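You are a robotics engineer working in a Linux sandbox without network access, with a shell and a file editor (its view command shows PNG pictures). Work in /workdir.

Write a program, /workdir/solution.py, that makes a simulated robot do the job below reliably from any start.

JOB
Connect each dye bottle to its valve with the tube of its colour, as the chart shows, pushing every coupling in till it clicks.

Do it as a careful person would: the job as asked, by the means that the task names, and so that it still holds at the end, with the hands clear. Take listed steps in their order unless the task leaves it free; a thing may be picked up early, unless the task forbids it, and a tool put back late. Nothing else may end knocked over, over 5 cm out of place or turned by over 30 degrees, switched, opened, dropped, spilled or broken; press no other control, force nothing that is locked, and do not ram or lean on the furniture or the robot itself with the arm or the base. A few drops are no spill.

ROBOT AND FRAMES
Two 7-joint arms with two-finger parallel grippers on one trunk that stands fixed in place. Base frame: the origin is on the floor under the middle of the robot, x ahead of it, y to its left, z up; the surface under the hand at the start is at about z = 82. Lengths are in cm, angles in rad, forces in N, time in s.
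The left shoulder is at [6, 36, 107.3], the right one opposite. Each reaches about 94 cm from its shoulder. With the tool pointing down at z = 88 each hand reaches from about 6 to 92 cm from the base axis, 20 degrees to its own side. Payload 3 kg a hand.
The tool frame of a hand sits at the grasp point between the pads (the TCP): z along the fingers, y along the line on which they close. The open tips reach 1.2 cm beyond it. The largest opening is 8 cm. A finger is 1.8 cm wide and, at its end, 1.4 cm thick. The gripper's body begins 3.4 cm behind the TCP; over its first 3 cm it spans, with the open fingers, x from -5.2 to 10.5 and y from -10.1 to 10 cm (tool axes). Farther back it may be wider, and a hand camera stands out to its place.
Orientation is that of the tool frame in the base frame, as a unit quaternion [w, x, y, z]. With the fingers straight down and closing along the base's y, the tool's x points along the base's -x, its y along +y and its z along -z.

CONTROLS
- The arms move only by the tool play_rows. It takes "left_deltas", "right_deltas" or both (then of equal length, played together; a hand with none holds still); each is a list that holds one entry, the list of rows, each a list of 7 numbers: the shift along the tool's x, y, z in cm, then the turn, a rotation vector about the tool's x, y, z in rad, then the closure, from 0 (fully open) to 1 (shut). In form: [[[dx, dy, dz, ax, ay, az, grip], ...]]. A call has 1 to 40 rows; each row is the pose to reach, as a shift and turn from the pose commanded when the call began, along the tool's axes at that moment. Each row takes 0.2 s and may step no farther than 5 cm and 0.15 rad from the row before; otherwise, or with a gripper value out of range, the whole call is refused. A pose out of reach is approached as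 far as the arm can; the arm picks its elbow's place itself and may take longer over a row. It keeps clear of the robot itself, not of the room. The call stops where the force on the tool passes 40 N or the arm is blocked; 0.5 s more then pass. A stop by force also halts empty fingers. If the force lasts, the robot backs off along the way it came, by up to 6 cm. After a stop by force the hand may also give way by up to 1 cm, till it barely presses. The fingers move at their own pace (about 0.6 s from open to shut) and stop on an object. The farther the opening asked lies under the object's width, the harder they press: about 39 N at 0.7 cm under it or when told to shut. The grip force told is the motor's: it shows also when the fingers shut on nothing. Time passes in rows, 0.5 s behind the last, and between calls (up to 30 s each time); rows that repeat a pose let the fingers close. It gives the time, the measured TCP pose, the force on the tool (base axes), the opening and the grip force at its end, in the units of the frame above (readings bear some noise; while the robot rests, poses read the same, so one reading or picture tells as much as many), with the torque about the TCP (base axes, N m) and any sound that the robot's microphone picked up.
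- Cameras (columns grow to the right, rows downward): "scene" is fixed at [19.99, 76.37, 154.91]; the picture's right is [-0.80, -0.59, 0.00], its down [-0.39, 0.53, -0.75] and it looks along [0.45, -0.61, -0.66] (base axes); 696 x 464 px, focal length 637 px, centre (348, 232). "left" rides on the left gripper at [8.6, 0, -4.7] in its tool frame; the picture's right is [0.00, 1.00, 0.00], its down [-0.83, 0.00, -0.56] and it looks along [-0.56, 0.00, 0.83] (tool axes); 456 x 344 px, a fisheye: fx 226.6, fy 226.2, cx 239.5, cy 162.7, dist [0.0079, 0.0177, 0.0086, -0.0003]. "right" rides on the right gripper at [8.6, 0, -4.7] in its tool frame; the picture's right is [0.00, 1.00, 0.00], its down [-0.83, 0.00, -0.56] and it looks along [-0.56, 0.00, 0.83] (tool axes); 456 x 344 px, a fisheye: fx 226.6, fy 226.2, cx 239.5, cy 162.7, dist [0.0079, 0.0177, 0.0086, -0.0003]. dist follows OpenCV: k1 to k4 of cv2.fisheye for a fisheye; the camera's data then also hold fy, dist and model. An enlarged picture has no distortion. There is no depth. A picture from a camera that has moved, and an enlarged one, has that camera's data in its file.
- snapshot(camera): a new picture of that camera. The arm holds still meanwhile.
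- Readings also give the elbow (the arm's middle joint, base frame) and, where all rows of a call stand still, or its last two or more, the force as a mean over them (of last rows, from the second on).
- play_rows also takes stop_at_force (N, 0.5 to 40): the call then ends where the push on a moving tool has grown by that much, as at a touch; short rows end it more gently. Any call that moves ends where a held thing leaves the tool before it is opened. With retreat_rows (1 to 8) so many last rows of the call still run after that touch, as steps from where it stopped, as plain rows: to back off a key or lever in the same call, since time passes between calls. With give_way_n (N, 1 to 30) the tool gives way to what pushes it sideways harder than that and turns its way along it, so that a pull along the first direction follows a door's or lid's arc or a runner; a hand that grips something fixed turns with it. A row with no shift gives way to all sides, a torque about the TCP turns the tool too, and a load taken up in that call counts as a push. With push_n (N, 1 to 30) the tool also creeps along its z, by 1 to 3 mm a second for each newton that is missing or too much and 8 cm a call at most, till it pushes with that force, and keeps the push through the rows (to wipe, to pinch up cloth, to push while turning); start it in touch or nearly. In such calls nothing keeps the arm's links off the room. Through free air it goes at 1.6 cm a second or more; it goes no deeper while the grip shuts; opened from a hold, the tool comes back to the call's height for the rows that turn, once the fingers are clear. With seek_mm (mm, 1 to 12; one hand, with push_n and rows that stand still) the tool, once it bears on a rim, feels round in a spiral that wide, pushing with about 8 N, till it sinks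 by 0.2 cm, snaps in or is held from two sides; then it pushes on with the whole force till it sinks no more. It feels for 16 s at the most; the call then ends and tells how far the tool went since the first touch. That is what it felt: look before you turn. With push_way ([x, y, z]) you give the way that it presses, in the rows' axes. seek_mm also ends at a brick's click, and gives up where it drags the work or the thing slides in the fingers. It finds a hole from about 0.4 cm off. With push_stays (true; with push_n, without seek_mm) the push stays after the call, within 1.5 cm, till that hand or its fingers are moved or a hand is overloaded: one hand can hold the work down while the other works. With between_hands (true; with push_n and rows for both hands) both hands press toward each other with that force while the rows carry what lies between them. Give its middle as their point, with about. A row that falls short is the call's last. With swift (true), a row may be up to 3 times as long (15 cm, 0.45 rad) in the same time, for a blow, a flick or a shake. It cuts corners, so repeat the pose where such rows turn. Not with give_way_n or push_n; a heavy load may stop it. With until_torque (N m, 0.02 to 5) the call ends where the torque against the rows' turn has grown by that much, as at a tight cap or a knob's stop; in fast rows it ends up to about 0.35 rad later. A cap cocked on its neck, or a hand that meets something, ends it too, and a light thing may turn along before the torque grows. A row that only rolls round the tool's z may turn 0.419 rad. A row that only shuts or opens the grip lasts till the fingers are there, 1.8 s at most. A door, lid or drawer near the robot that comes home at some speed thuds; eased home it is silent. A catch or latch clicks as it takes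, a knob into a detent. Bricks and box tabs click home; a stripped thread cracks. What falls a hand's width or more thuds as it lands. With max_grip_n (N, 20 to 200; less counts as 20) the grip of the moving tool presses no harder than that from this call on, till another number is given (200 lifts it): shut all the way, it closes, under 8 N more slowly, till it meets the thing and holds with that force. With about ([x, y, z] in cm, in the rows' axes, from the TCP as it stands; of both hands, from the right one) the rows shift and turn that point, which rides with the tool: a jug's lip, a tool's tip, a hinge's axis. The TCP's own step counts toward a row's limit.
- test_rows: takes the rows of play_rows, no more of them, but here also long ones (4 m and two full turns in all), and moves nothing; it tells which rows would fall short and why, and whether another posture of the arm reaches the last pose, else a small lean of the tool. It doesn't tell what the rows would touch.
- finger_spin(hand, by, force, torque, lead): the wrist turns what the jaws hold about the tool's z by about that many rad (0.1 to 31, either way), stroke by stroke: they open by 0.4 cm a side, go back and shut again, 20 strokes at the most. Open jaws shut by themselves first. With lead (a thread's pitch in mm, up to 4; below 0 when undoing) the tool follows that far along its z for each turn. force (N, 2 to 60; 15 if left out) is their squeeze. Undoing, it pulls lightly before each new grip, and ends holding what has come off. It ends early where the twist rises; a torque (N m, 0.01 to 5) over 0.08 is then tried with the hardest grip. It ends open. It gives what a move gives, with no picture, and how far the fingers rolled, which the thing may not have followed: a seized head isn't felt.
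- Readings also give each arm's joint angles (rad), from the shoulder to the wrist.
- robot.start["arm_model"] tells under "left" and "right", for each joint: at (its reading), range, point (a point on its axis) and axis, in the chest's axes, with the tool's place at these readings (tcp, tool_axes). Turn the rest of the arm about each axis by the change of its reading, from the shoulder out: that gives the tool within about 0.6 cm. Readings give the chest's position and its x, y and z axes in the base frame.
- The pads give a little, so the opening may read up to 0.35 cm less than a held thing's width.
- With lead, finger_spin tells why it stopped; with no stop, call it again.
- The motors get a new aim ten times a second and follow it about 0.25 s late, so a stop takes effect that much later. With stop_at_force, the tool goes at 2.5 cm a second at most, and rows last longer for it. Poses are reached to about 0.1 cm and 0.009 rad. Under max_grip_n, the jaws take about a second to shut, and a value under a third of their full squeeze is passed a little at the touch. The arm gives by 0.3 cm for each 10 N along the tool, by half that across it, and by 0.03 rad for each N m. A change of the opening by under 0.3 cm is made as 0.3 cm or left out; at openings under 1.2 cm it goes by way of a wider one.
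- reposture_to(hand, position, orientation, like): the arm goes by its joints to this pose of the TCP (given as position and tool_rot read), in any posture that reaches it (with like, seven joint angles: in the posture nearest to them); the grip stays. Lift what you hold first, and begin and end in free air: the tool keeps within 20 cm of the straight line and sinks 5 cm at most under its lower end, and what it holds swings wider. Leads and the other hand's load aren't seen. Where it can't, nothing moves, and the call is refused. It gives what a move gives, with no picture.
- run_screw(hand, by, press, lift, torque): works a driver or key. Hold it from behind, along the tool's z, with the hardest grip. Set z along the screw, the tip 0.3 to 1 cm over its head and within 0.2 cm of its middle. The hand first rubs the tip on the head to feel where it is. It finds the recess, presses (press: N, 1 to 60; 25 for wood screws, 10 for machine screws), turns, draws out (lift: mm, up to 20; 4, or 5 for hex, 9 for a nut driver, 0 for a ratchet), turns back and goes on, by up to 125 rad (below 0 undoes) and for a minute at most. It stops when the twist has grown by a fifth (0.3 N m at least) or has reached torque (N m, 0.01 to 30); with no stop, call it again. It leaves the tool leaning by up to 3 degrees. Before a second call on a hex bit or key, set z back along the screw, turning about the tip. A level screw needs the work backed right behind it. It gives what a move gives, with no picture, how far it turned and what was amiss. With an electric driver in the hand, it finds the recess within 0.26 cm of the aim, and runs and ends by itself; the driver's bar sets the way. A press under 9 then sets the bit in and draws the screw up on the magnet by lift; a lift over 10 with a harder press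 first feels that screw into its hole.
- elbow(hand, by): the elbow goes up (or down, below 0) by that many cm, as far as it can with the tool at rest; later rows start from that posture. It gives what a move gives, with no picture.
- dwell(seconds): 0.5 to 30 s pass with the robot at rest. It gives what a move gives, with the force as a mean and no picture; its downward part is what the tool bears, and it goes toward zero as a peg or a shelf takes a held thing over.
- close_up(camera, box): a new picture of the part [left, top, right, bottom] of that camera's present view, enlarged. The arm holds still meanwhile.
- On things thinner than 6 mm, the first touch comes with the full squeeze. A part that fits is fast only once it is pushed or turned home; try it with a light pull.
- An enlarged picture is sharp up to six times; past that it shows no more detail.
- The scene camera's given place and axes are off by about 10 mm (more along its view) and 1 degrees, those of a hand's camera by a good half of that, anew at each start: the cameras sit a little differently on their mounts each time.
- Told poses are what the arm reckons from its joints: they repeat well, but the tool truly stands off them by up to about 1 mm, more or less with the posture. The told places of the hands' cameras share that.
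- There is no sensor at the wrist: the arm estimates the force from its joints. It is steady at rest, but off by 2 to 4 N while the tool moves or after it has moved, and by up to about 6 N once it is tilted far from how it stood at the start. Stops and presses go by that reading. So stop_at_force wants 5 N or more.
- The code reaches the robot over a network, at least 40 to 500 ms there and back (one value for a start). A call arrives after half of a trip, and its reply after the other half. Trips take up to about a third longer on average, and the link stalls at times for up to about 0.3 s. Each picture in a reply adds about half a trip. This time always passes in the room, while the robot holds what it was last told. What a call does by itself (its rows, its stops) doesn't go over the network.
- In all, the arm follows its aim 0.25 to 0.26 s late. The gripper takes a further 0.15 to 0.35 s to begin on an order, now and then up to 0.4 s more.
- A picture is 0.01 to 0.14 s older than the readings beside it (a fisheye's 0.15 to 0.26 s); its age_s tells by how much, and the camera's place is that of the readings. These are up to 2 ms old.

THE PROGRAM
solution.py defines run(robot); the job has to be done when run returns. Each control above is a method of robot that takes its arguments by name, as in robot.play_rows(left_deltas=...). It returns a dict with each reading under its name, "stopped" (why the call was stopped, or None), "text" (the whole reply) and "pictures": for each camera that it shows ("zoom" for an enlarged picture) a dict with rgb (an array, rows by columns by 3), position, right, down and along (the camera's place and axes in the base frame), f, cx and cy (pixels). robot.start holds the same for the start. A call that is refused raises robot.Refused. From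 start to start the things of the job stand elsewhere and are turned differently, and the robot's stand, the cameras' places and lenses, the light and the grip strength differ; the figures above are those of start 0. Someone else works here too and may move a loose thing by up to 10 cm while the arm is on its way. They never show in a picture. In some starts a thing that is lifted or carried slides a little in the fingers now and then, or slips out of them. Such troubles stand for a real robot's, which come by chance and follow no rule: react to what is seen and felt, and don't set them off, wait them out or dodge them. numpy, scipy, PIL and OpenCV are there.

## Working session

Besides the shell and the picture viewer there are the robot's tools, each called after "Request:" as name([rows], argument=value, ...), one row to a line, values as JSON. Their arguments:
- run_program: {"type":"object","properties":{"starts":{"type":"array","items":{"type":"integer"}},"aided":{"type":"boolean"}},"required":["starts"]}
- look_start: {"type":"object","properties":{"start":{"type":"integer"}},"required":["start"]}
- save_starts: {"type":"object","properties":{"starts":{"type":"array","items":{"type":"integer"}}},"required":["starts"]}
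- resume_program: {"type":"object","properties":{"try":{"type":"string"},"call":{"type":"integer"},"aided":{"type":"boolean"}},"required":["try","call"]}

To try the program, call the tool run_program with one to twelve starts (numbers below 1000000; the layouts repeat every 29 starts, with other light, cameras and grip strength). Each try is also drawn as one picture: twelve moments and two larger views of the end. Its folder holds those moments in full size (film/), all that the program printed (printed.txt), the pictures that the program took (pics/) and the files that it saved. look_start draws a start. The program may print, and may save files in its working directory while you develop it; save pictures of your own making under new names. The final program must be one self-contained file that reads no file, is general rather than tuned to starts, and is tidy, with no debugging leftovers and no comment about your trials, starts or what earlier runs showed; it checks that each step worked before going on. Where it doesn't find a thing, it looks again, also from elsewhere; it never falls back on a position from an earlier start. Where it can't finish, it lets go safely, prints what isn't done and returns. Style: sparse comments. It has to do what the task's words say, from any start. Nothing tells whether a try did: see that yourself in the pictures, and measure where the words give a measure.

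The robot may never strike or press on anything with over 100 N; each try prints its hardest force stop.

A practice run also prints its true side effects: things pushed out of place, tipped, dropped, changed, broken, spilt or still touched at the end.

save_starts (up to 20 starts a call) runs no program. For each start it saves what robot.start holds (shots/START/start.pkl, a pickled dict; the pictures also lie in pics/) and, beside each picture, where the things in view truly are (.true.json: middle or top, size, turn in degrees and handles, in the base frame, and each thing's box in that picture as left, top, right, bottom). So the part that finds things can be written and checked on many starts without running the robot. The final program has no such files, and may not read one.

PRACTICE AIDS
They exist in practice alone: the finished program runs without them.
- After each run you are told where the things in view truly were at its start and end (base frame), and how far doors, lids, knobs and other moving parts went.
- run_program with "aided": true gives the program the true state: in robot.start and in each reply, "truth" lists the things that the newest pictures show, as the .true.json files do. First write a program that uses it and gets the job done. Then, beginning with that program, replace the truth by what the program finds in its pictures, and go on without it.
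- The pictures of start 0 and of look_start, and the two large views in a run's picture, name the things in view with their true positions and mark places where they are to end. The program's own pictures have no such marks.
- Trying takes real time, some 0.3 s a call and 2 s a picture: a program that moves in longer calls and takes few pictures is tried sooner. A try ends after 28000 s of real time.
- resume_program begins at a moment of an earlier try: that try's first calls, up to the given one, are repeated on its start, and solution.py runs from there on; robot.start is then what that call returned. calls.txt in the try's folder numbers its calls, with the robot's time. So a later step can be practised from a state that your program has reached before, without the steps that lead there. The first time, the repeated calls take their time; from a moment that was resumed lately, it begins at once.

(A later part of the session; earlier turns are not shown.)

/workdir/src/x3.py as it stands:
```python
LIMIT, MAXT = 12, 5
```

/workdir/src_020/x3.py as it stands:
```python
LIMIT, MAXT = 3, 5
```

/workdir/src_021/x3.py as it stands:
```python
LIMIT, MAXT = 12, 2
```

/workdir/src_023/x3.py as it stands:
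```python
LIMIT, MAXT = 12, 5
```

```bash
cd /workdir && sed -n 340,662p src/c_job.py
```

```text
            grip = self.plan_grip(hand, target, ground)
            if shown < 0.35 or grip is None or views[1].dye_at(middle, axis) != colour:
                raise Trouble(f"the {colour} coupling is not as it seemed")
        cost, position, angles, opening, span = grip
        hand.go(position + 2.2 * Z, angles, step=2, settle=1, opening=opening)
        hand.move(position + 0.8 * Z, angles, step=0.5, stop_at_force=8)
        for force in (7, 9):
            stopped = hand.move(position - (0.8 if target.ahead else 0.4) * Z, angles, step=0.15, stop_at_force=force)
            note("touch", hand.name, target.ahead, cost, angles, opening, bool(stopped), hand.position - position, self.link.readings[hand.name + "_joint angles"])
            if hand.position[2] < position[2] + 0.28 or force > 7:
                break
            # A finger stands on the tray's rim or on another tube: narrow the grip.
            hand.move(hand.position + 0.25 * Z)
            hand.grip(span + 0.4)
        if hand.position[2] > position[2] + 0.7:
            raise Trouble(f"the fingers don't get down to the {colour} tube")
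        self.close_on(hand, target, angles)
        self.misses.pop()

    def hoist(self, hand, socket):
        """Lifts a loose tube clear of the others and lays its far end out to the right of the socket."""
        level, bend = hand.held.level, np.array([-FRONT_EDGE, self.unit.places[socket, 1]])
        far, near = (bend + length * heading(LANDING)[:2] for length in (22, 14))
        hand.rise(7)
        hand.go(hand.position + 15 * Z, step=2.5, within=10)
        hand.go(*self.in_reach(hand, -9, self.unit.local(hand.position)[1], HOIST, 0, 0.7), step=2.5, within=10)
        hand.go(*self.in_reach(hand, *far, HOIST, LANDING, 0.7), step=2, settle=7, within=10)
        note("top", self.unit.local(hand.position), hand.angles, ends(self))
        hand.go(*self.in_reach(hand, *far, HOIST - 8, LANDING, 0.7), step=1.5, within=10)
        hand.go(*self.in_reach(hand, *near, CARRY + 0.7, LANDING, level), step=1.8, within=10)
        self.hints[hand.held.colour] = self.spot(*(bend + 17 * heading(LANDING)[:2]), 0)
        note("landed", self.unit.local(hand.position), hand.angles, ends(self))

    def let_go(self, hand):
        """Opens the fingers and lifts them clear, tipping off any tube that has caught on a pad."""
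        hand.held = None
        if hand.closure < 0.9:
            return
        hand.grip(OPENING)
        with contextlib.suppress(Trouble):
            hand.rise(max(CARRY, hand.position[2] - hand.bench + 4.5))
        hand.grip(8)
        start, angles = hand.position, hand.angles
        for shift, lift in ((3, 1), (6, 3), (9, 0), (6, 6)):
            if not (side := hand.snag()):
                return
            note("SNAG", side, shift)
            aside = start + side * shift * heading(angles[0] + np.pi / 2) + lift * Z
            hand.move(aside, (*angles[:2], side * 0.9), step=1, stop_at_force=8)
            hand.move(hand.position + 2 * Z, step=0.5, stop_at_force=6)
            hand.move(hand.position, (*angles[:2], 0), settle=2)

    def lay(self, hand, point, angles):
        """Puts what the hand holds down on the bench or tray under that point."""
        above = np.array([*point[:2], hand.bench + tip_depth(LEAN) + 3.2])
        self.hints[hand.held.colour] = above - 4 * Z
        self.travel(hand, above, angles, height=CARRY, step=2.5)
        hand.move(above - 3.1 * Z, step=0.35, stop_at_force=7)
        self.let_go(hand)
        note("laid", self.unit.local(point), ends(self))

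    def gauge(self, hand, socket):
        """The tip and the axis of the held coupling in the tool's frame, seen against the white block."""
        colour, level, y = hand.held.colour, (0, hand.held.level, 0), self.unit.places[socket, 1]
        between = y + (PITCH / 2 if socket % 6 == 5 else -PITCH / 2)
        hand.go(self.unit.world([-6.8, between, 9]), (self.unit.yaw, 0, 0), step=2, settle=2, within=3)
        frame = hand.axes @ attitude(level).T
        middle = hand.position - frame @ grip_position((0.05 + hand.held.low) * Z, RADIUS, level)
        view = hand.look_at(middle, 2.2)
        middle, axis, shown = fit_coupling([view], [view.silhouette(colour)], frame, middle,
                                           [0.5, 0.06, 0.25, 0.04, 0.15], ferrule=True,
                                           starts=[(0, 0, 0, 0, 0), (0, 0, -0.3, 0, 0.15), (0, 0, 0.5, 0, -0.2)])
        note("gauge", colour, middle, axis, shown, (middle - hand.position) @ frame, axis @ frame, hand.opening)
        if shown < 0.55 or not 1.0 < hand.opening < 1.55 or (middle - hand.position) @ axis < -0.1:
            raise Trouble(f"the {colour} coupling sits badly in the fingers")
        return (middle + TO_TIP * axis - DROOP * frame[:, 2] - hand.position) @ hand.axes, axis @ hand.axes

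    def aim(self, hand, socket):
        """Brings the held coupling before its socket; gives the pose at which its tip is at the mouth."""
        self.track_unit(hand, socket)
        tip, axis = self.gauge(hand, socket)
        unit = self.unit_for(hand)
        way, left = unit.axes[:, 0], unit.axes[:, 1]
        nominal = attitude((unit.yaw, hand.held.level, -0.1 * hand.side * (hand is self.worker(socket))))
        angles = angles_of(Rotation.align_vectors([way], [nominal @ axis])[0].as_matrix() @ nominal, unit.yaw)
        angles[1] = np.clip(angles[1], *((0.1, 0.47) if socket < 6 else (0.27, 0.7)))
        mouth = unit.sockets[socket] - attitude(angles) @ tip
        if socket < 6 and self.plugged & {max(6, socket + 5), socket + 6}:
            # A tube from the bottles hangs in the way: come down beside it and brush it aside.
            beside = mouth - 2.2 * way + (4 if self.tries[socket] % 3 == 2 else -4) * left
            hand.go(beside + 8 * Z, angles, step=2)
            hand.go(beside + 1.8 * Z, angles, step=1.5)
            hand.go(mouth - 2.2 * way + 1.8 * Z, angles, step=1)
        hand.go(mouth - 1.8 * way, angles, step=1.5)
        return mouth, angles

    def set_in(self, hand, socket, mouth, angles):
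        """Feels the held coupling into its socket, as far as the catch."""
        way, left = self.unit.axes[:, 0], self.unit.axes[:, 1]
        force, enough, plenty = (10, 0.08, 0.3) if hand is self.worker(socket) else (8.5, 0.33, 0.55)

        def depth():
            if hand.opening < 0.9:
                self.started.add(socket)
                raise Trouble(f"the {self.wanted[socket]} coupling has slipped from the fingers")
            return (hand.position - mouth) @ way

        for aside, up in ((0, 0), (0, 0.2), (0, -0.2), (0.3, 0), (-0.3, 0)):
            start = mouth + aside * left + up * Z
            hand.go(start - 0.6 * way, angles, step=0.5, settle=2)
            note("aim", angles, hand.held.colour, hand.position, "socket", self.unit_for(hand).sockets[socket], self.link.readings[hand.name + "_joint angles"])
            stopped = hand.move(start + 1.0 * way, angles, step=0.08, stop_at_force=6)
            note("in", bool(stopped), (hand.position - mouth) @ self.unit.axes, hand.force, hand.held.colour, hand.position)
            for width in (0.22, 0.3):
                if not -0.9 < depth() < plenty:
                    break
                hand.press(way, force, spiral(width, 0.18))
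                note("pressed", (hand.position - mouth) @ self.unit.axes, hand.force, hand.held.colour, hand.position)
            if depth() > enough:
                self.started.add(socket)
                return True
            hand.move(hand.position - 0.5 * way, step=0.25)
        hand.go(mouth - 2.2 * way, angles, step=0.5)
        return False

    def coupling_in(self, hand, socket):
        """The coupling that sits in a socket as a target, and how deep it is in; or None and None."""
        colour, unit = self.wanted[socket], self.unit_for(hand)
        guess = unit.sockets[socket] + (1 - TO_TIP) * unit.axes[:, 0]
        view = hand.look_at(guess, 3.5)
        middle, axis, shown = fit_coupling([view], [view.tint(colour)], unit.axes, guess, [0.5, 0.2, 0.06, 0.04, 0.06])
        note("inside", socket, colour, middle, axis, shown, (middle - unit.sockets[socket]) @ unit.axes + TO_TIP * X)
        if shown < 0.5:
            return None, None
        return Target(colour, middle, axis, 0), (middle - unit.sockets[socket]) @ unit.axes[:, 0] + TO_TIP

    def regrip(self, hand, socket):
        """Takes hold of a coupling that sits loosely in its socket."""
        self.rest(self.other(hand))
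        empty = socket in self.track_unit(hand, socket)
        angles = np.array([self.unit.yaw, VALVE_LEAN if socket < 6 else BOTTLE_LEAN, -0.1 * hand.side])
        hand.go(self.unit.sockets[socket] + [-2.5, 0, 8], angles, step=2.5, settle=2, opening=5)
        target, depth = self.coupling_in(hand, socket)
        if empty or not target:
            self.started.discard(socket)
            self.hints[self.wanted[socket]] = self.spot(-5, self.unit.places[socket, 1], 0)
            raise Trouble(f"the {self.wanted[socket]} coupling is no longer in its socket")
        position = grip_position(target.middle, RADIUS, angles)
        hand.go(position + 2.4 * upright(angles), angles, step=2, settle=2, opening=OPENING)
        for force in (7, 9):
            if not hand.move(position, angles, step=0.4, stop_at_force=force):
                break
        if hand.position[2] > position[2] + 0.4:
            raise Trouble(f"the fingers don't get down to the {target.colour} coupling")
        self.close_on(hand, target._replace(axis=X), angles)
        hand.held = hand.held._replace(position=None)
        if depth < 0.2:
            self.draw_out(hand, socket)

    def draw_out(self, hand, socket):
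        self.started.discard(socket)
        hand.go(hand.position - 3.2 * self.unit.axes[:, 0], step=0.3)

    @contextlib.contextmanager
    def unit_held(self, holder, socket):
        """Presses the unit onto the bench, as near to the socket as the working hand leaves room for."""
        y = holder.side * min(holder.side * self.unit.places[socket, 1] + 14.6, 12.3)
        touch = self.unit_for(holder).world([2.0, y, 4.72])
        angles = (self.unit.yaw - holder.side * np.pi / 2, 0.65 if abs(y) > 12 else 0.5, 0.55 * holder.side)
        holder.take_posture(ELBOW_OUT)
        self.travel(holder, touch + [-2, 4 * holder.side, 9], angles, height=17, opening=0)
        holder.go(touch + 0.8 * Z, angles, step=2)
        try:
            holder.press(-Z, 27, np.zeros((9, 2)), push_stays=True)
            note("hold", holder.position - touch, holder.force, self.link.readings[holder.name + "_joint angles"])
            if holder.force[2] < 10:
                raise Trouble("the unit is not held down")
            yield
        finally:
            holder.move(holder.position + [-0.3, 0.3 * holder.side, 2], step=0.5)
            holder.move(holder.position + [-2, 4 * holder.side, 8], step=2.5, opening=8)
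        self.rest(holder)

    def click(self, hand, socket):
        """Pushes a started coupling home and lets go, or draws it out again if it doesn't click."""
        begin, way, heard = hand.position, self.unit.axes[:, 0], len(self.link.sounds)
        for push in (*PUSHES, None):
            stopped = hand.press(way, *push) if push else hand.move(hand.position + 0.6 * way, step=0.08, stop_at_force=9)
            note("push", push and push[0], bool(stopped), self.link.sounds[heard:], (hand.position - begin) @ self.unit.axes, hand.force, hand.held.colour, hand.position)
            if self.link.sounds[heard:][-1:] == ["snap"]:
                self.started.discard(socket)
                self.plugged.add(socket)
                hand.ease_off(way)
                return self.let_go(hand)
            if hand.opening < 0.9:
                raise Trouble(f"the {self.wanted[socket]} coupling has slipped from the fingers")
            if stopped or (hand.position - begin) @ way > 1.3:
                break
        self.draw_out(hand, socket)

    # The job as a whole

    def advance(self, socket):
        """One step towards that socket: plugs its coupling in, or lays it where that can be done."""
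        worker = self.worker(socket)
        self.checked = False
        if socket not in self.started and not worker.held:
            hold = self.choose_hold(socket)
            hand, ahead = hold.hand, hold.target.ahead
            note("ADVANCE", self.wanted[socket], socket, hand.name, ahead, hold.cost)
            if ahead or not self.can_start(hand, socket):
                spot = self.clear_spot(hand, socket)
                self.take(hold)
                self.lay(hand, spot - min(ahead, spot[0] - self.edge - 3) * X, (self.unit.yaw, LEAN, 0))
                return
            self.take(hold)
            if self.anchor(hold.target.colour) is None:
                self.hoist(hand, socket)
            if hand is not worker:
                if not any(self.set_in(hand, socket, *self.aim(hand, socket)) for _ in range(2)):
                    raise Trouble(f"the {hold.target.colour} coupling doesn't find its socket")
                hand.ease_off(self.unit.axes[:, 0])
                self.let_go(hand)
        if not worker.held:
            self.regrip(worker, socket)
        for _ in range(3):
            pose = None if socket in self.started else self.aim(worker, socket)
            with self.unit_held(self.other(worker), socket):
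                if pose is None or self.set_in(worker, socket, *pose):
                    self.click(worker, socket)
            if socket in self.plugged:
                note("PLUGGED", socket, ends(self))
                return
            self.tries[socket] += 1
        raise Trouble(f"the {self.wanted[socket]} coupling doesn't click home")

    def check(self):
        """Looks at every plugged coupling; one that is gone or stands out counts as not plugged."""
        self.pops, hand, depths = self.link.sounds.count("pop"), self.right, {}
        self.rest(self.left)
        for y in (6.3, -6.3, 12, 0, -12):
            unsure = [s for s in sorted(self.plugged - set(depths)) if abs(self.unit.places[s, 1] - y) < 7]
            if not unsure:
                continue
            self.travel(hand, *self.in_reach(hand, 2, y, 20, 0, 0), settle=2, opening=8)
            view, unit = hand.look(), self.unit_for(hand)
            for socket in unsure:
                target, depth = self.coupling_in(hand, socket)
                if target:
                    depths[socket] = depth
                elif find_bore(view, unit.sockets[socket], unit.axes, 0.6) is not None:
                    note("GONE", socket)
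                    self.plugged.discard(socket)
        note("depths", {s: round(float(d), 2) for s, d in sorted(depths.items())}, "unseen", self.plugged - set(depths))
        slopes = [(depths[a] - depths[b]) / (a - b) for a, b in itertools.combinations(depths, 2) if a // 6 == b // 6]
        slope = np.median(slopes) if len(slopes) > 9 else 0
        depths = {socket: depth - slope * (socket % 6 - 2.5) for socket, depth in depths.items()}
        for socket, depth in depths.items():
            if depth < np.median([SEATED, *(d for s, d in depths.items() if s // 6 == socket // 6)]) - 0.42:
                note("LOOSE", socket)
                self.plugged.discard(socket)
                self.started.add(socket)
        self.checked = True

    def recover(self, socket=None):
        """Puts down what a hand still holds and brings both hands clear."""
        for hand in sorted(self.hands, key=lambda hand: hand.held is not None):
            with contextlib.suppress(Trouble):
                if hand.held and hand.opening > 0.12 and socket not in self.started:
                    if self.lost and hand.held.position is not None:
                        self.lay(hand, hand.held.position, hand.held.angles)
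                    else:
                        self.lay(hand, self.clear_spot(hand, socket), (self.unit.yaw, LEAN, 0))
            with contextlib.suppress(Trouble):
                self.let_go(hand)
            with contextlib.suppress(Trouble):
                self.rest(hand)

    def attempt(self, step, socket=None):
        try:
            if self.lost:
                self.refind_unit()
            step() if socket is None else step(socket)
        except Trouble as trouble:
            print(f"Trying again: {trouble}")
            note("TROUBLE", str(trouble), ends(self), [self.link.readings[h.name + "_joint angles"] for h in self.hands])
            self.recover(socket)

    def todo(self):
        """The sockets still to do: tube by tube from the left, the valve before the bottle."""
        order = [s for valve in range(6) for s in (valve, self.wanted.index(self.wanted[valve], 6))]
        return [s for s in order if s not in self.plugged]

    def work(self):
        while not self.wanted and self.tries["scene"] < 4:
            self.tries["scene"] += 1
            self.attempt(self.learn_scene)
        while self.wanted:
            socket = next((s for s in self.todo()[:len(self.todo()) - 12 + LIMIT] if self.tries[s] < TRIES), None)
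            doubtful = self.link.sounds.count("pop") > self.pops or (socket is None and not self.checked)
            if doubtful and self.tries["check"] < TRIES:
                self.tries["check"] += 1
                self.attempt(self.check)
            elif socket is not None:
                self.tries[socket] += 1
                self.attempt(self.advance, socket)
            else:
                break
        self.recover()


def cheapest(holds):
    return min(filter(None, holds), key=lambda hold: hold.cost, default=None)


def run(robot):
    job = Job(robot)
    job.work()
    if not job.wanted:
        print("Not done: the unit or its chart could not be made out; no tube is connected.")
    for socket in job.todo() if job.wanted else []:
        place = f"valve {socket + 1}" if socket < 6 else "its bottle"
        print(f"Not done: the {job.wanted[socket]} tube is not connected to {place}.")
```

```bash
cd /workdir && ./mk.sh src/x3.py && (python -m pyflakes solution.py 2>&1 | head -20); nproc; ls runs | tail -30; cat dev/ins.py; cat dev/off.py; cat dev/l.py; cat dev/v.py
```

```text
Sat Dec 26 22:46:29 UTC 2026
python3.13: No module named pyflakes
2
020_start13
020_start18
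020_start2
020_start24
020_start27
021_start0
021_start13
021_start2
022_start13
023_start29
023_start31
023_start33
023_start34
023_start42
023_start47
023_start49
023_start50
023_start53
023_start55
024_start29
024_start34
024_start42
024_start47
024_start50
024_start53
025_start29
025_start34
025_start42
025_start47
025_start50
import re,sys,glob,ast,numpy as np
def L(s): return [ast.literal_eval(x) for x in re.findall(r'\[[-0-9., ]+\]',s)]
f=lambda v:' '.join('%5.2f'%x for x in v).replace('0.','.')
for r in sorted(glob.glob(f'/workdir/runs/{sys.argv[1]}*')):
    print(r.split('/')[-1]); row=''
    for l in open(r+'/log.txt'):
        m=re.match(r'#(\d+) p\d+ t(\d+) (\S+) ?(.*)',l)
        if not m: continue
        n,t,tag,rest=m.groups(); v=L(rest); tr=re.search(r'TRUE \(\[.*?\], (\S+), (\S+)\)',rest); pit=f'p{tr.group(2)}' if tr else ''
        if tag=='aim':
            if row: print(row)
            row=f' #{n:>3} {re.search("[a-z]{3}",rest).group()} {"B" if v[2][2]>88 else "V"} l{v[0][1]:.2f} j6 {v[3][5]:.1f}'; t0=int(t)
        elif tag=='inside' and False: pass
        elif tag=='in': row+=f' in{f(v[0])} {pit}'
        elif tag=='pressed': row+=f' pr{f(v[0][:1])}'; t0=int(t)
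        elif tag=='sought': row+=f' sk{f(v[0])} {int(t)-t0}s {pit}'
        elif tag=='push': row+=f' {"SNAP" if "snap" in rest else "no"}{f(v[-4 if tr else -3][:1])}{pit}'
        elif tag in('PLUGGED','TROUBLE'): print(row,tag[0],rest[:2] if tag[0]=='P' else rest[:40]); row=''
import sys,pickle,time,glob,re,ast,os,types
sys.path.insert(0,'/workdir/dev')
from mont import mont
exec(''.join(open(f'/workdir/src/{n}.py').read() for n in ('a_vision','b_robot','c_job')))
np.set_printoptions(suppress=True,linewidth=200,precision=2)
def note(*a): print(*a)
def ends(j): return ''
def pk(r,n): return pickle.load(open(f'/workdir/runs/{r}/p{n:03d}.pkl','rb'))
def job_of(r):
    """a Job calibrated from the run's first pictures"""
    f=f'/tmp/job_{r}.pkl'; st=int(r.split('start')[1])%29
    j=Job(types.SimpleNamespace(start=pickle.load(open(f'/workdir/shots/{st}/start.pkl','rb'))))
    if os.path.exists(f): C=pickle.load(open(f,'rb'))
    else:
        C={}; pics={'left':[],'right':[]}; n=1
        while len(pics['left'])<7:
            (k,p),=pk(r,n)['pictures'].items(); pics[k].append(p); n+=1
        if int(r[:3])>=21: pics['right']=pics['right'][:-1]
        o=ast.literal_eval(re.search(r'scene (\[.*?\])',open(f'/workdir/runs/{r}/log.txt').read()).group(1))
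        u=Unit(o,min((rough_unit(View(p))[0] for p in pics['right']+pics['left'][:2]),key=lambda u:np.linalg.norm(u.origin-o)).yaw)
        for h,ps in (('right',pics['right'][-6:]),('left',pics['left'][:6])):
            vs=[View(p) for p in ps]; u,m,seen=fit_unit(vs,u,range(12),(1.5,.9,.5,.4)); C[h]=(m,u.bench,np.median([v.white for v in vs],axis=0))
        C['unit']=(u.origin,u.yaw); C['chart']=pics['left'][6]; pickle.dump(C,open(f,'wb'))
    j.unit=Unit(*C['unit'])
    for h in j.hands: h.mount,h.bench,h.white=C[h.name]
    c,j.board=read_chart(View(C['chart'],j.left.mount,j.left.white),j.left.bench); j.wanted=c+['red','yellow','blue','green','orange','purple']; j.edge=j.unit.origin[0]-FRONT_EDGE
    return j
def view_of(j,r,n,hand=None):
    d=pk(r,n); (k,p),=d['pictures'].items(); j.link.readings.update(d)
    h=min(j.hands,key=lambda h:np.linalg.norm(h.position-p['position'])); return View(p,h.mount,h.white),h
def ground_of(j,r,n):
    v,h=view_of(j,r,n); return Ground(v,j.unit_for(h),j.solids(),j.edge),h
def draw(g,colour,extra=()):
    im=np.ascontiguousarray((np.clip(lookup(g.view.image,g.pixels),0,1.15)*220*(0.4+0.6*g.seen[...,None])).astype(np.uint8)[...,::-1])
    c=g.clutter(colour); im[(c>0)]=im[c>0]//2+np.array([100,0,100],np.uint8)
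    cell=lambda q:tuple(np.round((q[1::-1]-g.points[0,0,1::-1])/g.STEP).astype(int).tolist())
    for p,a in g.stretches(colour): cv2.line(im,cell(p-.5*a),cell(p+.5*a),(0,0,0),1)
    for p,a,s in g.couplings(colour): cv2.arrowedLine(im,cell(p),cell(p+4*a),(255,255,0),1)
    for p in extra: cv2.circle(im,cell(p),5,(0,255,0),1)
    return np.ascontiguousarray(im[::-1,::-1])
import sys,re
# l.py RUN keep-pattern [from call] [to call] [width]
run,keep=sys.argv[1],sys.argv[2]; lo,hi,w=(list(map(int,sys.argv[3:]))+[0,9999,170][len(sys.argv)-3:])
for l in open(f'/workdir/runs/{run}/log.txt'):
    l=l.rstrip(); n=int(re.match(r'#(\d+)',l).group(1)) if l.startswith('#') else lo
    l=re.sub(r' stops so far: \d+(, the hardest at \d+ N)?','',l)
    if re.search(r'reply [lr]$',l) or not lo<=n<=hi or not re.search(keep,l): continue
    l=re.sub(r' (blu|ora|red|yel|gre|pur)\([-0-9]+,-?([2-5]\d|1[5-9]),1.[123],-?\d+\)','',l) if 'landed' not in l and 'laid' not in l else l
    for a,b in ((r'stopped in row \d+ \((left|right) hand\):',''),(r'the (left|right) tool went since the first touch','went'),('it sank and bears again, or is held from two sides','sank'),(', ',','),(r'\.0\b',''),(r'\(the readings.*',''),(r'; the commanded.*',''),(' +',' '),(r'\b0\.','.'),(r'-0\b(?!\.)','0')): l=re.sub(a,b,l)
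    print(l[:w])
import sys,pickle,numpy as np,cv2
sys.path.insert(0,'/workdir/dev')
from mont import mont
import glob
if __name__=='__main__':
    run=glob.glob('/workdir/runs/'+sys.argv[1]+'*')[0] if '_' not in sys.argv[1] else '/workdir/runs/'+sys.argv[1]
    ims=[]
    for n in sys.argv[3:]:
        d=pickle.load(open(f'{run}/p{int(n):03d}.pkl','rb')); k,p=list(d['pictures'].items())[0]
        im=np.ascontiguousarray(p['rgb'][:,:,::-1] if k=='scene' else p['rgb'][::-1,::-1,::-1]); cv2.putText(im,n,(3,18),0,.6,(0,255,255),2); ims.append(im)
    mont(ims,'/workdir/pics/m.png',int(sys.argv[2]),456)
```

Request:
run_program(starts=[31,33,34,42,47,49,59,61,62,63,64,65], aided=true)

```text
start 31: the program ran to its end; ended at 1178 s after 636 calls; force stops 0; side effects: none; picture: runs/026_start31/film.png
truly, at the start (base frame, cm): red tube middle [61.1, -38.6, 82.8]; red coupling middle [71.5, -36.0, 83.2], turned -87.0 degrees; red coupling middle [71.6, -40.0, 83.2], turned -87.0 degrees; yellow tube middle [56.5, 11.9, 82.8]; yellow coupling middle [67.1, 13.2, 83.2], turned -94.0 degrees; yellow coupling middle [66.8, 9.2, 83.2], turned -94.0 degrees; blue tube middle [57.5, 27.9, 82.8]; blue coupling middle [68.1, 29.2, 83.2], turned -94.0 degrees; blue coupling middle [67.9, 25.2, 83.2], turned -94.0 degrees; green tube middle [61.5, -46.6, 82.8]; green coupling middle [71.8, -44.0, 83.2], turned -87.0 degrees; green coupling middle [72.0, -48.0, 83.2], turned -87.0 degrees; orange tube middle [57.0, 19.9, 82.8]; orange coupling middle [67.6, 21.2, 83.2], turned -94.0 degrees; orange coupling middle [67.3, 17.2, 83.2], turned -94.0 degrees; purple tube middle [60.7, -30.6, 82.8]
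truly, at the end (base frame, cm): red tube middle [61.1, 0.6, 87.3]; red coupling middle [64.9, -6.7, 84.6], turned -90.0 degrees; red coupling middle [73.1, 1.8, 90.8], turned -89.0 degrees; yellow tube middle [62.0, -4.2, 84.8]; yellow coupling middle [64.8, 1.7, 84.6], turned -89.0 degrees; yellow coupling middle [73.1, -2.4, 90.8], turned -89.0 degrees; blue tube middle [61.3, -7.5, 87.1]; blue coupling middle [65.0, -15.1, 84.6], turned -90.0 degrees; blue coupling middle [73.2, -6.6, 90.8], turned -89.0 degrees; green tube middle [61.4, -9.2, 84.6]; green coupling middle [64.8, -2.5, 84.6], turned -89.0 degrees; green coupling middle [73.2, -10.8, 90.8], turned -89.0 degrees; orange tube middle [60.7, -19.4, 89.6]; orange coupling middle [65.0, -19.3, 84.6], turned -90.0 degrees; orange coupling middle [73.3, -15.0, 90.8], turned -89.0 degrees; purple tube middle [60.8, -18.5, 85.3]
time 1177.5 troubles 0 12 snaps 0 pops

start 33: the program ran to its end; ended at 1986 s after 858 calls; force stops 2, the hardest at 40 N; side effects: none; picture: runs/026_start33/film.png
truly, at the start (base frame, cm): red tube middle [65.5, -40.6, 82.8]; red coupling middle [75.9, -38.5, 83.2], turned -90.0 degrees; red coupling middle [75.9, -42.5, 83.2], turned -90.0 degrees; yellow tube middle [56.1, 6.8, 82.8]; yellow coupling middle [66.6, 8.6, 83.2], turned -92.0 degrees; yellow coupling middle [66.5, 4.6, 83.2], turned -92.0 degrees; blue tube middle [56.5, 22.9, 82.8]; blue coupling middle [67.1, 24.6, 83.2], turned -92.0 degrees; blue coupling middle [67.0, 20.6, 83.2], turned -92.0 degrees; green tube middle [65.4, -48.6, 82.8]; green coupling middle [75.9, -46.5, 83.2], turned -90.0 degrees; green coupling middle [75.9, -50.5, 83.2], turned -90.0 degrees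; orange tube middle [56.3, 14.8, 82.8]; orange coupling middle [66.8, 16.6, 83.2], turned -92.0 degrees; orange coupling middle [66.7, 12.6, 83.2], turned -92.0 degrees; purple tube middle [65.4, -32.6, 82.8]
truly, at the end (base frame, cm): red tube middle [60.7, -3.8, 87.2]; red coupling middle [64.4, -11.2, 84.6], turned -89.0 degrees; red coupling middle [72.6, -2.7, 90.8], turned -89.0 degrees; yellow tube middle [61.0, -8.4, 84.7]; yellow coupling middle [64.3, -2.8, 84.6], turned -89.0 degrees; yellow coupling middle [72.6, -6.9, 90.8], turned -89.0 degrees; blue tube middle [60.8, -12.1, 87.2]; blue coupling middle [64.6, -19.6, 84.6], turned -89.0 degrees; blue coupling middle [72.7, -11.1, 90.8], turned -89.0 degrees; green tube middle [60.3, -13.3, 84.8]; green coupling middle [64.3, -7.0, 84.6], turned -89.0 degrees; green coupling middle [72.8, -15.3, 90.8], turned -89.0 degrees; orange tube middle [60.6, -24.8, 89.1]; orange coupling middle [64.7, -23.8, 84.6], turned -89.0 degrees; orange coupling middle [72.9, -19.4, 90.8], turned -90.0 degrees; purple tube middle [63.0, -22.7, 84.9]
Trying again: the yellow coupling sits badly in the fingers
Trying again: the fingers don't get down to the yellow tube
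Trying again: the orange coupling doesn't click home
time 1985.4 troubles 3 12 snaps 0 pops

start 34: the program ran to its end; ended at 1136 s after 626 calls; force stops 1, the hardest at 40 N; side effects: none; picture: runs/026_start34/film.png
truly, at the start (base frame, cm): red tube middle [43.2, -30.5, 82.8]; red coupling middle [53.4, -27.2, 83.2], turned -83.0 degrees; red coupling middle [53.8, -31.2, 83.2], turned -83.0 degrees; yellow tube middle [42.2, 22.0, 82.8]; yellow coupling middle [52.7, 23.7, 83.2], turned -92.0 degrees; yellow coupling middle [52.6, 19.7, 83.2], turned -92.0 degrees; blue tube middle [42.8, 38.1, 82.8]; blue coupling middle [53.4, 39.7, 83.2], turned -92.0 degrees; blue coupling middle [53.2, 35.7, 83.2], turned -92.0 degrees; green tube middle [44.1, -38.4, 82.8]; green coupling middle [54.3, -35.2, 83.2], turned -83.0 degrees; green coupling middle [54.8, -39.2, 83.2], turned -83.0 degrees; orange tube middle [42.5, 30.0, 82.8]; orange coupling middle [53.0, 31.7, 83.2], turned -92.0 degrees; orange coupling middle [52.9, 27.7, 83.2], turned -92.0 degrees; purple tube middle [42.3, -22.5, 82.8]
truly, at the end (base frame, cm): red tube middle [44.7, 11.5, 87.2]; red coupling middle [48.3, 4.0, 84.6], turned -90.0 degrees; red coupling middle [56.5, 12.5, 90.8], turned -90.0 degrees; yellow tube middle [45.3, 6.5, 84.7]; yellow coupling middle [48.2, 12.4, 84.6], turned -89.0 degrees; yellow coupling middle [56.5, 8.3, 90.8], turned -90.0 degrees; blue tube middle [44.4, 3.0, 87.4]; blue coupling middle [48.3, -4.4, 84.6], turned -90.0 degrees; blue coupling middle [56.5, 4.1, 90.8], turned -89.0 degrees; green tube middle [44.2, 0.8, 85.1]; green coupling middle [48.2, 8.2, 84.6], turned -89.0 degrees; green coupling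 middle [56.6, -0.1, 90.8], turned -89.0 degrees; orange tube middle [44.2, -9.2, 89.3]; orange coupling middle [48.4, -8.6, 84.6], turned -90.0 degrees; orange coupling middle [56.6, -4.3, 90.8], turned -89.0 degrees; purple tube middle [46.3, -6.0, 85.9]
Trying again: the right hand can't reach [ 35.9 -15.5  90.7]
time 1136.2 troubles 1 12 snaps 0 pops

start 42: the program ran to its end; ended at 1310 s after 664 calls; force stops 1, the hardest at 40 N; side effects: none; picture: runs/026_start42/film.png
truly, at the start (base frame, cm): red tube middle [45.7, -21.1, 82.8]; red coupling middle [56.1, -18.8, 83.2], turned -89.0 degrees; red coupling middle [56.2, -22.8, 83.2], turned -89.0 degrees; yellow tube middle [41.9, 31.0, 82.8]; yellow coupling middle [52.5, 32.6, 83.2], turned -93.0 degrees; yellow coupling middle [52.3, 28.6, 83.2], turned -93.0 degrees; blue tube middle [42.7, 47.0, 82.8]; blue coupling middle [53.3, 48.5, 83.2], turned -93.0 degrees; blue coupling middle [53.1, 44.5, 83.2], turned -93.0 degrees; green tube middle [45.8, -29.0, 82.8]; green coupling middle [56.3, -26.8, 83.2], turned -89.0 degrees; green coupling middle [56.3, -30.8, 83.2], turned -89.0 degrees; orange tube middle [42.3, 39.0, 82.8]; orange coupling middle [52.9, 40.5, 83.2], turned -93.0 degrees; orange coupling middle [52.7, 36.6, 83.2], turned -93.0 degrees; purple tube middle [45.5, -13.1, 82.8]
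truly, at the end (base frame, cm): red tube middle [45.3, 16.3, 87.2]; red coupling middle [49.0, 8.9, 84.6], turned -89.0 degrees; red coupling middle [57.1, 17.5, 90.8], turned -89.0 degrees; yellow tube middle [44.9, 12.1, 85.0]; yellow coupling middle [48.8, 17.3, 84.6], turned -89.0 degrees; yellow coupling middle [57.2, 13.3, 90.8], turned -89.0 degrees; blue tube middle [45.5, 8.1, 87.1]; blue coupling middle [49.2, 0.5, 84.6], turned -89.0 degrees; blue coupling middle [57.3, 9.1, 90.8], turned -89.0 degrees; green tube middle [45.4, 6.5, 84.6]; green coupling middle [48.8, 13.1, 84.6], turned -88.0 degrees; green coupling middle [57.4, 4.9, 90.8], turned -89.0 degrees; orange tube middle [45.1, -4.3, 89.3]; orange coupling middle [49.3, -3.7, 84.6], turned -89.0 degrees; orange coupling middle [57.5, 0.7, 90.8], turned -89.0 degrees; purple tube middle [46.3, -3.2, 86.1]
Trying again: the right hand can't reach [ 35.1 -11.3  85.6]
Trying again: the right hand can't reach [ 35.  -11.4  90.8]
time 1309.7 troubles 2 12 snaps 0 pops

start 47: the program ran to its end; ended at 1189 s after 632 calls; force stops 1, the hardest at 40 N; side effects: none; picture: runs/026_start47/film.png
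truly, at the start (base frame, cm): red tube middle [75.6, -48.6, 82.8]; red coupling middle [85.3, -44.2, 83.2], turned -77.0 degrees; red coupling middle [86.2, -48.1, 83.2], turned -77.0 degrees; yellow tube middle [62.5, 6.6, 82.8]; yellow coupling middle [73.0, 8.5, 83.2], turned -91.0 degrees; yellow coupling middle [72.9, 4.5, 83.2], turned -91.0 degrees; blue tube middle [62.7, 22.6, 82.8]; blue coupling middle [73.2, 24.5, 83.2], turned -91.0 degrees; blue coupling middle [73.1, 20.5, 83.2], turned -91.0 degrees; green tube middle [77.4, -56.4, 82.8]; green coupling middle [87.2, -52.0, 83.2], turned -77.0 degrees; green coupling middle [88.1, -55.9, 83.2], turned -77.0 degrees; orange tube middle [62.6, 14.6, 82.8]; orange coupling middle [73.1, 16.5, 83.2], turned -91.0 degrees; orange coupling middle [73.0, 12.5, 83.2], turned -91.0 degrees; purple tube middle [73.8, -40.9, 82.8]
truly, at the end (base frame, cm): red tube middle [64.9, -3.7, 87.2]; red coupling middle [68.5, -11.1, 84.6], turned -89.0 degrees; red coupling middle [76.6, -2.5, 90.8], turned -89.0 degrees; yellow tube middle [65.5, -8.6, 84.7]; yellow coupling middle [68.3, -2.7, 84.6], turned -89.0 degrees; yellow coupling middle [76.7, -6.7, 90.8], turned -89.0 degrees; blue tube middle [64.7, -12.1, 87.4]; blue coupling middle [68.7, -19.5, 84.6], turned -89.0 degrees; blue coupling middle [76.8, -10.9, 90.8], turned -89.0 degrees; green tube middle [64.5, -14.4, 85.1]; green coupling middle [68.4, -6.9, 84.6], turned -89.0 degrees; green coupling middle [76.9, -15.1, 90.8], turned -89.0 degrees; orange tube middle [65.5, -18.5, 89.5]; orange coupling middle [76.9, -19.3, 90.8], turned -89.0 degrees; orange coupling middle [68.7, -23.7, 84.6], turned -89.0 degrees; purple tube middle [65.2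, -21.8, 84.6]
time 1189.2 troubles 0 12 snaps 0 pops

start 49: the program ran to its end; ended at 1382 s after 678 calls; force stops 0; side effects: none; picture: runs/026_start49/film.png
truly, at the start (base frame, cm): red tube middle [69.2, -37.8, 82.8]; red coupling middle [79.1, -34.0, 83.2], turned -80.0 degrees; red coupling middle [79.8, -37.9, 83.2], turned -80.0 degrees; yellow tube middle [61.4, 18.8, 82.8]; yellow coupling middle [71.9, 20.6, 83.2], turned -91.0 degrees; yellow coupling middle [71.8, 16.6, 83.2], turned -91.0 degrees; blue tube middle [61.7, 34.9, 82.8]; blue coupling middle [72.3, 36.6, 83.2], turned -91.0 degrees; blue coupling middle [72.2, 32.6, 83.2], turned -91.0 degrees; green tube middle [70.5, -45.7, 82.8]; green coupling middle [80.5, -41.9, 83.2], turned -80.0 degrees; green coupling middle [81.2, -45.8, 83.2], turned -80.0 degrees; orange tube middle [61.6, 26.8, 82.8]; orange coupling middle [72.1, 28.6, 83.2], turned -91.0 degrees; orange coupling middle [72.0, 24.6, 83.2], turned -91.0 degrees; purple tube middle [67.8, -30.0, 82.8]
truly, at the end (base frame, cm): red tube middle [64.7, 6.3, 87.2]; red coupling middle [68.4, -1.1, 84.6], turned -89.0 degrees; red coupling middle [76.5, 7.4, 90.8], turned -89.0 degrees; yellow tube middle [65.4, 1.5, 84.8]; yellow coupling middle [68.2, 7.3, 84.6], turned -89.0 degrees; yellow coupling middle [76.6, 3.2, 90.8], turned -89.0 degrees; blue tube middle [64.8, -2.0, 87.2]; blue coupling middle [68.5, -9.5, 84.6], turned -89.0 degrees; blue coupling middle [76.6, -1.0, 90.8], turned -89.0 degrees; green tube middle [64.8, -3.5, 84.6]; green coupling middle [68.3, 3.1, 84.6], turned -89.0 degrees; green coupling middle [76.7, -5.2, 90.8], turned -89.0 degrees; orange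 tube middle [64.4, -14.4, 89.5]; orange coupling middle [68.6, -13.7, 84.6], turned -89.0 degrees; orange coupling middle [76.8, -9.4, 90.8], turned -89.0 degrees; purple tube middle [64.3, -12.8, 85.5]
Trying again: reposture_to was refused: it found no way there; nothing moved
Trying again: the fingers don't get down to the orange tube
Trying again: the fingers don't get down to the orange tube
time 1381.7 troubles 3 12 snaps 0 pops

start 59: the program ran to its end; ended at 1448 s after 691 calls; force stops 1, the hardest at 40 N; side effects: none; picture: runs/026_start59/film.png
truly, at the start (base frame, cm): red tube middle [56.3, -35.9, 82.8]; red coupling middle [66.8, -34.0, 83.2], turned -91.0 degrees; red coupling middle [66.8, -38.0, 83.2], turned -90.0 degrees; yellow tube middle [53.1, 16.4, 82.8]; yellow coupling middle [63.6, 18.5, 83.2], turned -90.0 degrees; yellow coupling middle [63.6, 14.5, 83.2], turned -90.0 degrees; blue tube middle [53.0, 32.5, 82.8]; blue coupling middle [63.6, 34.5, 83.2], turned -90.0 degrees; blue coupling middle [63.6, 30.5, 83.2], turned -90.0 degrees; green tube middle [56.2, -43.9, 82.8]; green coupling middle [66.7, -42.0, 83.2], turned -91.0 degrees; green coupling middle [66.7, -46.0, 83.2], turned -90.0 degrees; orange tube middle [53.1, 24.4, 82.8]; orange coupling middle [63.6, 26.5, 83.2], turned -90.0 degrees; orange coupling middle [63.6, 22.5, 83.2], turned -90.0 degrees; purple tube middle [56.4, -28.0, 82.8]
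truly, at the end (base frame, cm): red tube middle [55.6, 6.1, 87.2]; red coupling middle [59.5, -1.2, 84.6], turned -87.0 degrees; red coupling middle [67.4, 7.6, 90.8], turned -87.0 degrees; yellow tube middle [55.9, 1.5, 84.9]; yellow coupling middle [59.0, 7.2, 84.6], turned -87.0 degrees; yellow coupling middle [67.6, 3.4, 90.8], turned -87.0 degrees; blue tube middle [55.8, -2.3, 87.3]; blue coupling middle [60.0, -9.6, 84.6], turned -87.0 degrees; blue coupling middle [67.8, -0.8, 90.8], turned -87.0 degrees; green tube middle [57.4, -5.4, 86.3]; green coupling middle [59.3, 3.0, 84.6], turned -87.0 degrees; green coupling middle [68.1, -5.0, 90.8], turned -87.0 degrees; orange tube middle [55.8, -13.9, 89.7]; orange coupling middle [60.2, -13.8, 84.6], turned -88.0 degrees; orange coupling middle [68.3, -9.2, 90.8], turned -87.0 degrees; purple tube middle [55.9, -12.9, 85.3]
time 1447.2 troubles 0 12 snaps 0 pops

start 61: the program ran to its end; ended at 1439 s after 644 calls; force stops 1, the hardest at 40 N; side effects: none; picture: runs/026_start61/film.png
truly, at the start (base frame, cm): red tube middle [65.6, -32.7, 82.8]; red coupling middle [76.1, -31.0, 83.2], turned -92.0 degrees; red coupling middle [75.9, -35.0, 83.2], turned -92.0 degrees; yellow tube middle [58.1, 16.4, 82.8]; yellow coupling middle [68.5, 18.5, 83.2], turned -90.0 degrees; yellow coupling middle [68.5, 14.5, 83.2], turned -90.0 degrees; blue tube middle [58.0, 32.5, 82.8]; blue coupling middle [68.5, 34.5, 83.2], turned -90.0 degrees; blue coupling middle [68.5, 30.5, 83.2], turned -90.0 degrees; green tube middle [65.3, -40.7, 82.8]; green coupling middle [75.8, -39.0, 83.2], turned -92.0 degrees; green coupling middle [75.7, -43.0, 83.2], turned -92.0 degrees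; orange tube middle [58.1, 24.4, 82.8]; orange coupling middle [68.5, 26.5, 83.2], turned -90.0 degrees; orange coupling middle [68.5, 22.5, 83.2], turned -90.0 degrees; purple tube middle [65.8, -24.8, 82.8]
truly, at the end (base frame, cm): red tube middle [60.3, 6.7, 87.2]; red coupling middle [63.6, -0.8, 84.6], turned -91.0 degrees; red coupling middle [72.1, 7.4, 90.8], turned -91.0 degrees; yellow tube middle [61.2, 2.2, 85.3]; yellow coupling middle [63.8, 7.6, 84.6], turned -91.0 degrees; yellow coupling middle [72.0, 3.2, 90.8], turned -92.0 degrees; blue tube middle [59.9, -1.7, 87.4]; blue coupling middle [63.4, -9.2, 84.6], turned -91.0 degrees; blue coupling middle [71.9, -1.0, 90.8], turned -91.0 degrees; green tube middle [59.3, -3.3, 85.3]; green coupling middle [63.7, 3.4, 84.6], turned -91.0 degrees; green coupling middle [71.8, -5.2, 90.8], turned -91.0 degrees; orange tube middle [59.0, -13.7, 89.5]; orange coupling middle [63.4, -13.4, 84.6], turned -92.0 degrees; orange coupling middle [71.7, -9.4, 90.8], turned -91.0 degrees; purple tube middle [61.1, -12.8, 85.2]
Trying again: the left hand was stopped: stopped in row 6 (left hand): the held thing left the tool; the commanded pose is now the measured one
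time 1438.3 troubles 1 12 snaps 0 pops

start 62: the program ran to its end; ended at 1311 s after 630 calls; force stops 0; side effects: none; picture: runs/026_start62/film.png
truly, at the start (base frame, cm): red tube middle [65.5, -40.6, 82.8]; red coupling middle [75.9, -38.5, 83.2], turned -90.0 degrees; red coupling middle [75.9, -42.5, 83.2], turned -90.0 degrees; yellow tube middle [56.1, 6.8, 82.8]; yellow coupling middle [66.6, 8.6, 83.2], turned -92.0 degrees; yellow coupling middle [66.5, 4.6, 83.2], turned -92.0 degrees; blue tube middle [56.5, 22.9, 82.8]; blue coupling middle [67.1, 24.6, 83.2], turned -92.0 degrees; blue coupling middle [67.0, 20.6, 83.2], turned -92.0 degrees; green tube middle [65.4, -48.6, 82.8]; green coupling middle [75.9, -46.5, 83.2], turned -90.0 degrees; green coupling middle [75.9, -50.5, 83.2], turned -90.0 degrees; orange tube middle [56.3, 14.8, 82.8]; orange coupling middle [66.8, 16.6, 83.2], turned -92.0 degrees; orange coupling middle [66.7, 12.6, 83.2], turned -92.0 degrees; purple tube middle [65.4, -32.6, 82.8]
truly, at the end (base frame, cm): red tube middle [59.8, -3.7, 87.2]; red coupling middle [63.4, -11.1, 84.6], turned -90.0 degrees; red coupling middle [71.6, -2.6, 90.8], turned -90.0 degrees; yellow tube middle [60.4, -8.5, 84.8]; yellow coupling middle [63.3, -2.7, 84.6], turned -90.0 degrees; yellow coupling middle [71.6, -6.8, 90.8], turned -90.0 degrees; blue tube middle [59.6, -11.9, 87.4]; blue coupling middle [63.4, -19.4, 84.6], turned -90.0 degrees; blue coupling middle [71.7, -11.0, 90.8], turned -90.0 degrees; green tube middle [59.7, -13.4, 84.6]; green coupling middle [63.3, -6.9, 84.6], turned -90.0 degrees; green coupling middle [71.7, -15.2, 90.8], turned -90.0 degrees; orange tube middle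 [59.2, -24.3, 89.3]; orange coupling middle [63.4, -23.7, 84.6], turned -90.0 degrees; orange coupling middle [71.7, -19.4, 90.8], turned -89.0 degrees; purple tube middle [62.2, -22.6, 85.0]
time 1310.4 troubles 0 12 snaps 0 pops

start 63: the program ran to its end; ended at 1254 s after 672 calls; force stops 0; side effects: none; picture: runs/026_start63/film.png
truly, at the start (base frame, cm): red tube middle [43.2, -30.4, 82.8]; red coupling middle [53.4, -27.2, 83.2], turned -83.0 degrees; red coupling middle [53.9, -31.2, 83.2], turned -83.0 degrees; yellow tube middle [42.2, 22.1, 82.8]; yellow coupling middle [52.7, 23.7, 83.2], turned -92.0 degrees; yellow coupling middle [52.6, 19.7, 83.2], turned -92.0 degrees; blue tube middle [42.8, 38.1, 82.8]; blue coupling middle [53.3, 39.7, 83.2], turned -92.0 degrees; blue coupling middle [53.2, 35.7, 83.2], turned -92.0 degrees; green tube middle [44.1, -38.4, 82.8]; green coupling middle [54.3, -35.2, 83.2], turned -83.0 degrees; green coupling middle [54.8, -39.1, 83.2], turned -83.0 degrees; orange tube middle [42.5, 30.0, 82.8]; orange coupling middle [53.0, 31.7, 83.2], turned -92.0 degrees; orange coupling middle [52.9, 27.7, 83.2], turned -92.0 degrees; purple tube middle [42.3, -22.5, 82.8]
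truly, at the end (base frame, cm): red tube middle [45.3, 11.2, 87.3]; red coupling middle [49.1, 3.8, 84.6], turned -88.0 degrees; red coupling middle [57.2, 12.5, 90.8], turned -88.0 degrees; yellow tube middle [45.8, 6.6, 84.8]; yellow coupling middle [48.9, 12.2, 84.6], turned -88.0 degrees; yellow coupling middle [57.3, 8.3, 90.8], turned -88.0 degrees; blue tube middle [45.4, 2.9, 87.3]; blue coupling middle [49.3, -4.5, 84.6], turned -89.0 degrees; blue coupling middle [57.4, 4.1, 90.8], turned -88.0 degrees; green tube middle [45.3, 1.7, 84.6]; green coupling middle [49.0, 8.0, 84.6], turned -88.0 degrees; green coupling middle [57.5, -0.1, 90.7], turned -89.0 degrees; orange tube middle [45.2, -9.0, 89.6]; orange coupling middle [49.5, -8.8, 84.6], turned -88.0 degrees; orange coupling middle [57.7, -4.3, 90.8], turned -88.0 degrees; purple tube middle [45.5, -8.0, 85.2]
Trying again: the right hand can't reach [ 36.2 -15.5  90.7]
Trying again: the orange coupling is no longer in its socket
time 1254.3 troubles 2 12 snaps 0 pops

start 64: the program ran to its end; ended at 1424 s after 713 calls; force stops 0; side effects: none; picture: runs/026_start64/film.png
truly, at the start (base frame, cm): red tube middle [54.8, -34.1, 82.8]; red coupling middle [65.4, -33.9, 83.2], turned -100.0 degrees; red coupling middle [64.7, -37.8, 83.2], turned -100.0 degrees; yellow tube middle [53.1, 16.4, 82.8]; yellow coupling middle [63.6, 18.5, 83.2], turned -90.0 degrees; yellow coupling middle [63.6, 14.5, 83.2], turned -90.0 degrees; blue tube middle [53.0, 32.5, 82.8]; blue coupling middle [63.6, 34.5, 83.2], turned -90.0 degrees; blue coupling middle [63.6, 30.5, 83.2], turned -90.0 degrees; green tube middle [53.3, -42.0, 82.8]; green coupling middle [64.0, -41.8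, 83.2], turned -100.0 degrees; green coupling middle [63.3, -45.7, 83.2], turned -100.0 degrees; orange tube middle [53.1, 24.4, 82.8]; orange coupling middle [63.6, 26.5, 83.2], turned -90.0 degrees; orange coupling middle [63.6, 22.5, 83.2], turned -90.0 degrees; purple tube middle [56.1, -26.3, 82.8]
truly, at the end (base frame, cm): red tube middle [54.9, 6.4, 87.2]; red coupling middle [58.5, -1.0, 84.6], turned -90.0 degrees; red coupling middle [66.8, 7.4, 90.8], turned -90.0 degrees; yellow tube middle [56.4, 2.5, 85.7]; yellow coupling middle [58.5, 7.4, 84.6], turned -90.0 degrees; yellow coupling middle [66.8, 3.2, 90.8], turned -90.0 degrees; blue tube middle [54.8, -1.9, 87.3]; blue coupling middle [58.5, -9.4, 84.6], turned -90.0 degrees; blue coupling middle [66.8, -1.0, 90.8], turned -90.0 degrees; green tube middle [54.3, -4.2, 85.1]; green coupling middle [58.5, 3.2, 84.6], turned -90.0 degrees; green coupling middle [66.8, -5.2, 90.8], turned -90.0 degrees; orange tube middle [55.1, -15.5, 88.3]; orange coupling middle [58.5, -13.6, 84.6], turned -91.0 degrees; orange coupling middle [66.8, -9.4, 90.7], turned -89.0 degrees; purple tube middle [54.3, -12.6, 85.2]
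Trying again: the right hand was stopped: stopped in row 6 (right hand): the held thing left the tool; the commanded pose is now the measured one
Trying again: the fingers don't get down to the orange tube
Trying again: the fingers don't get down to the orange tube
time 1423.8 troubles 3 12 snaps 0 pops

start 65: the program ran to its end; ended at 1195 s after 621 calls; force stops 0; side effects: none; picture: runs/026_start65/film.png
truly, at the start (base frame, cm): red tube middle [55.7, -41.7, 82.8]; red coupling middle [65.6, -37.7, 83.2], turned -79.0 degrees; red coupling middle [66.4, -41.6, 83.2], turned -79.0 degrees; yellow tube middle [53.1, 11.4, 82.8]; yellow coupling middle [63.6, 13.5, 83.2], turned -90.0 degrees; yellow coupling middle [63.6, 9.5, 83.2], turned -90.0 degrees; blue tube middle [53.0, 27.5, 82.8]; blue coupling middle [63.6, 29.5, 83.2], turned -90.0 degrees; blue coupling middle [63.6, 25.5, 83.2], turned -90.0 degrees; green tube middle [57.3, -49.6, 82.8]; green coupling middle [67.2, -45.5, 83.2], turned -79.0 degrees; green coupling middle [67.9, -49.5, 83.2], turned -79.0 degrees; orange tube middle [53.1, 19.4, 82.8]; orange coupling middle [63.6, 21.5, 83.2], turned -90.0 degrees; orange coupling middle [63.6, 17.5, 83.2], turned -90.0 degrees; purple tube middle [54.2, -33.9, 82.8]
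truly, at the end (base frame, cm): red tube middle [54.0, 0.0, 87.5]; red coupling middle [58.0, -7.2, 84.6], turned -87.0 degrees; red coupling middle [65.8, 1.6, 90.8], turned -87.0 degrees; yellow tube middle [56.8, -6.6, 85.5]; yellow coupling middle [57.4, 1.1, 84.6], turned -86.0 degrees; yellow coupling middle [66.0, -2.6, 90.8], turned -86.0 degrees; blue tube middle [54.2, -8.4, 87.4]; blue coupling middle [58.5, -15.6, 84.6], turned -87.0 degrees; blue coupling middle [66.3, -6.8, 90.8], turned -87.0 degrees; green tube middle [54.1, -10.8, 85.1]; green coupling middle [57.7, -3.1, 84.6], turned -86.0 degrees; green coupling middle [66.5, -11.0, 90.8], turned -86.0 degrees; orange tube middle [54.8, -21.0, 89.0]; orange coupling middle [58.7, -19.8, 84.6], turned -87.0 degrees; orange coupling middle [66.8, -15.2, 90.8], turned -86.0 degrees; purple tube middle [55.7, -19.5, 85.7]
time 1194.2 troubles 0 12 snaps 0 pops
```

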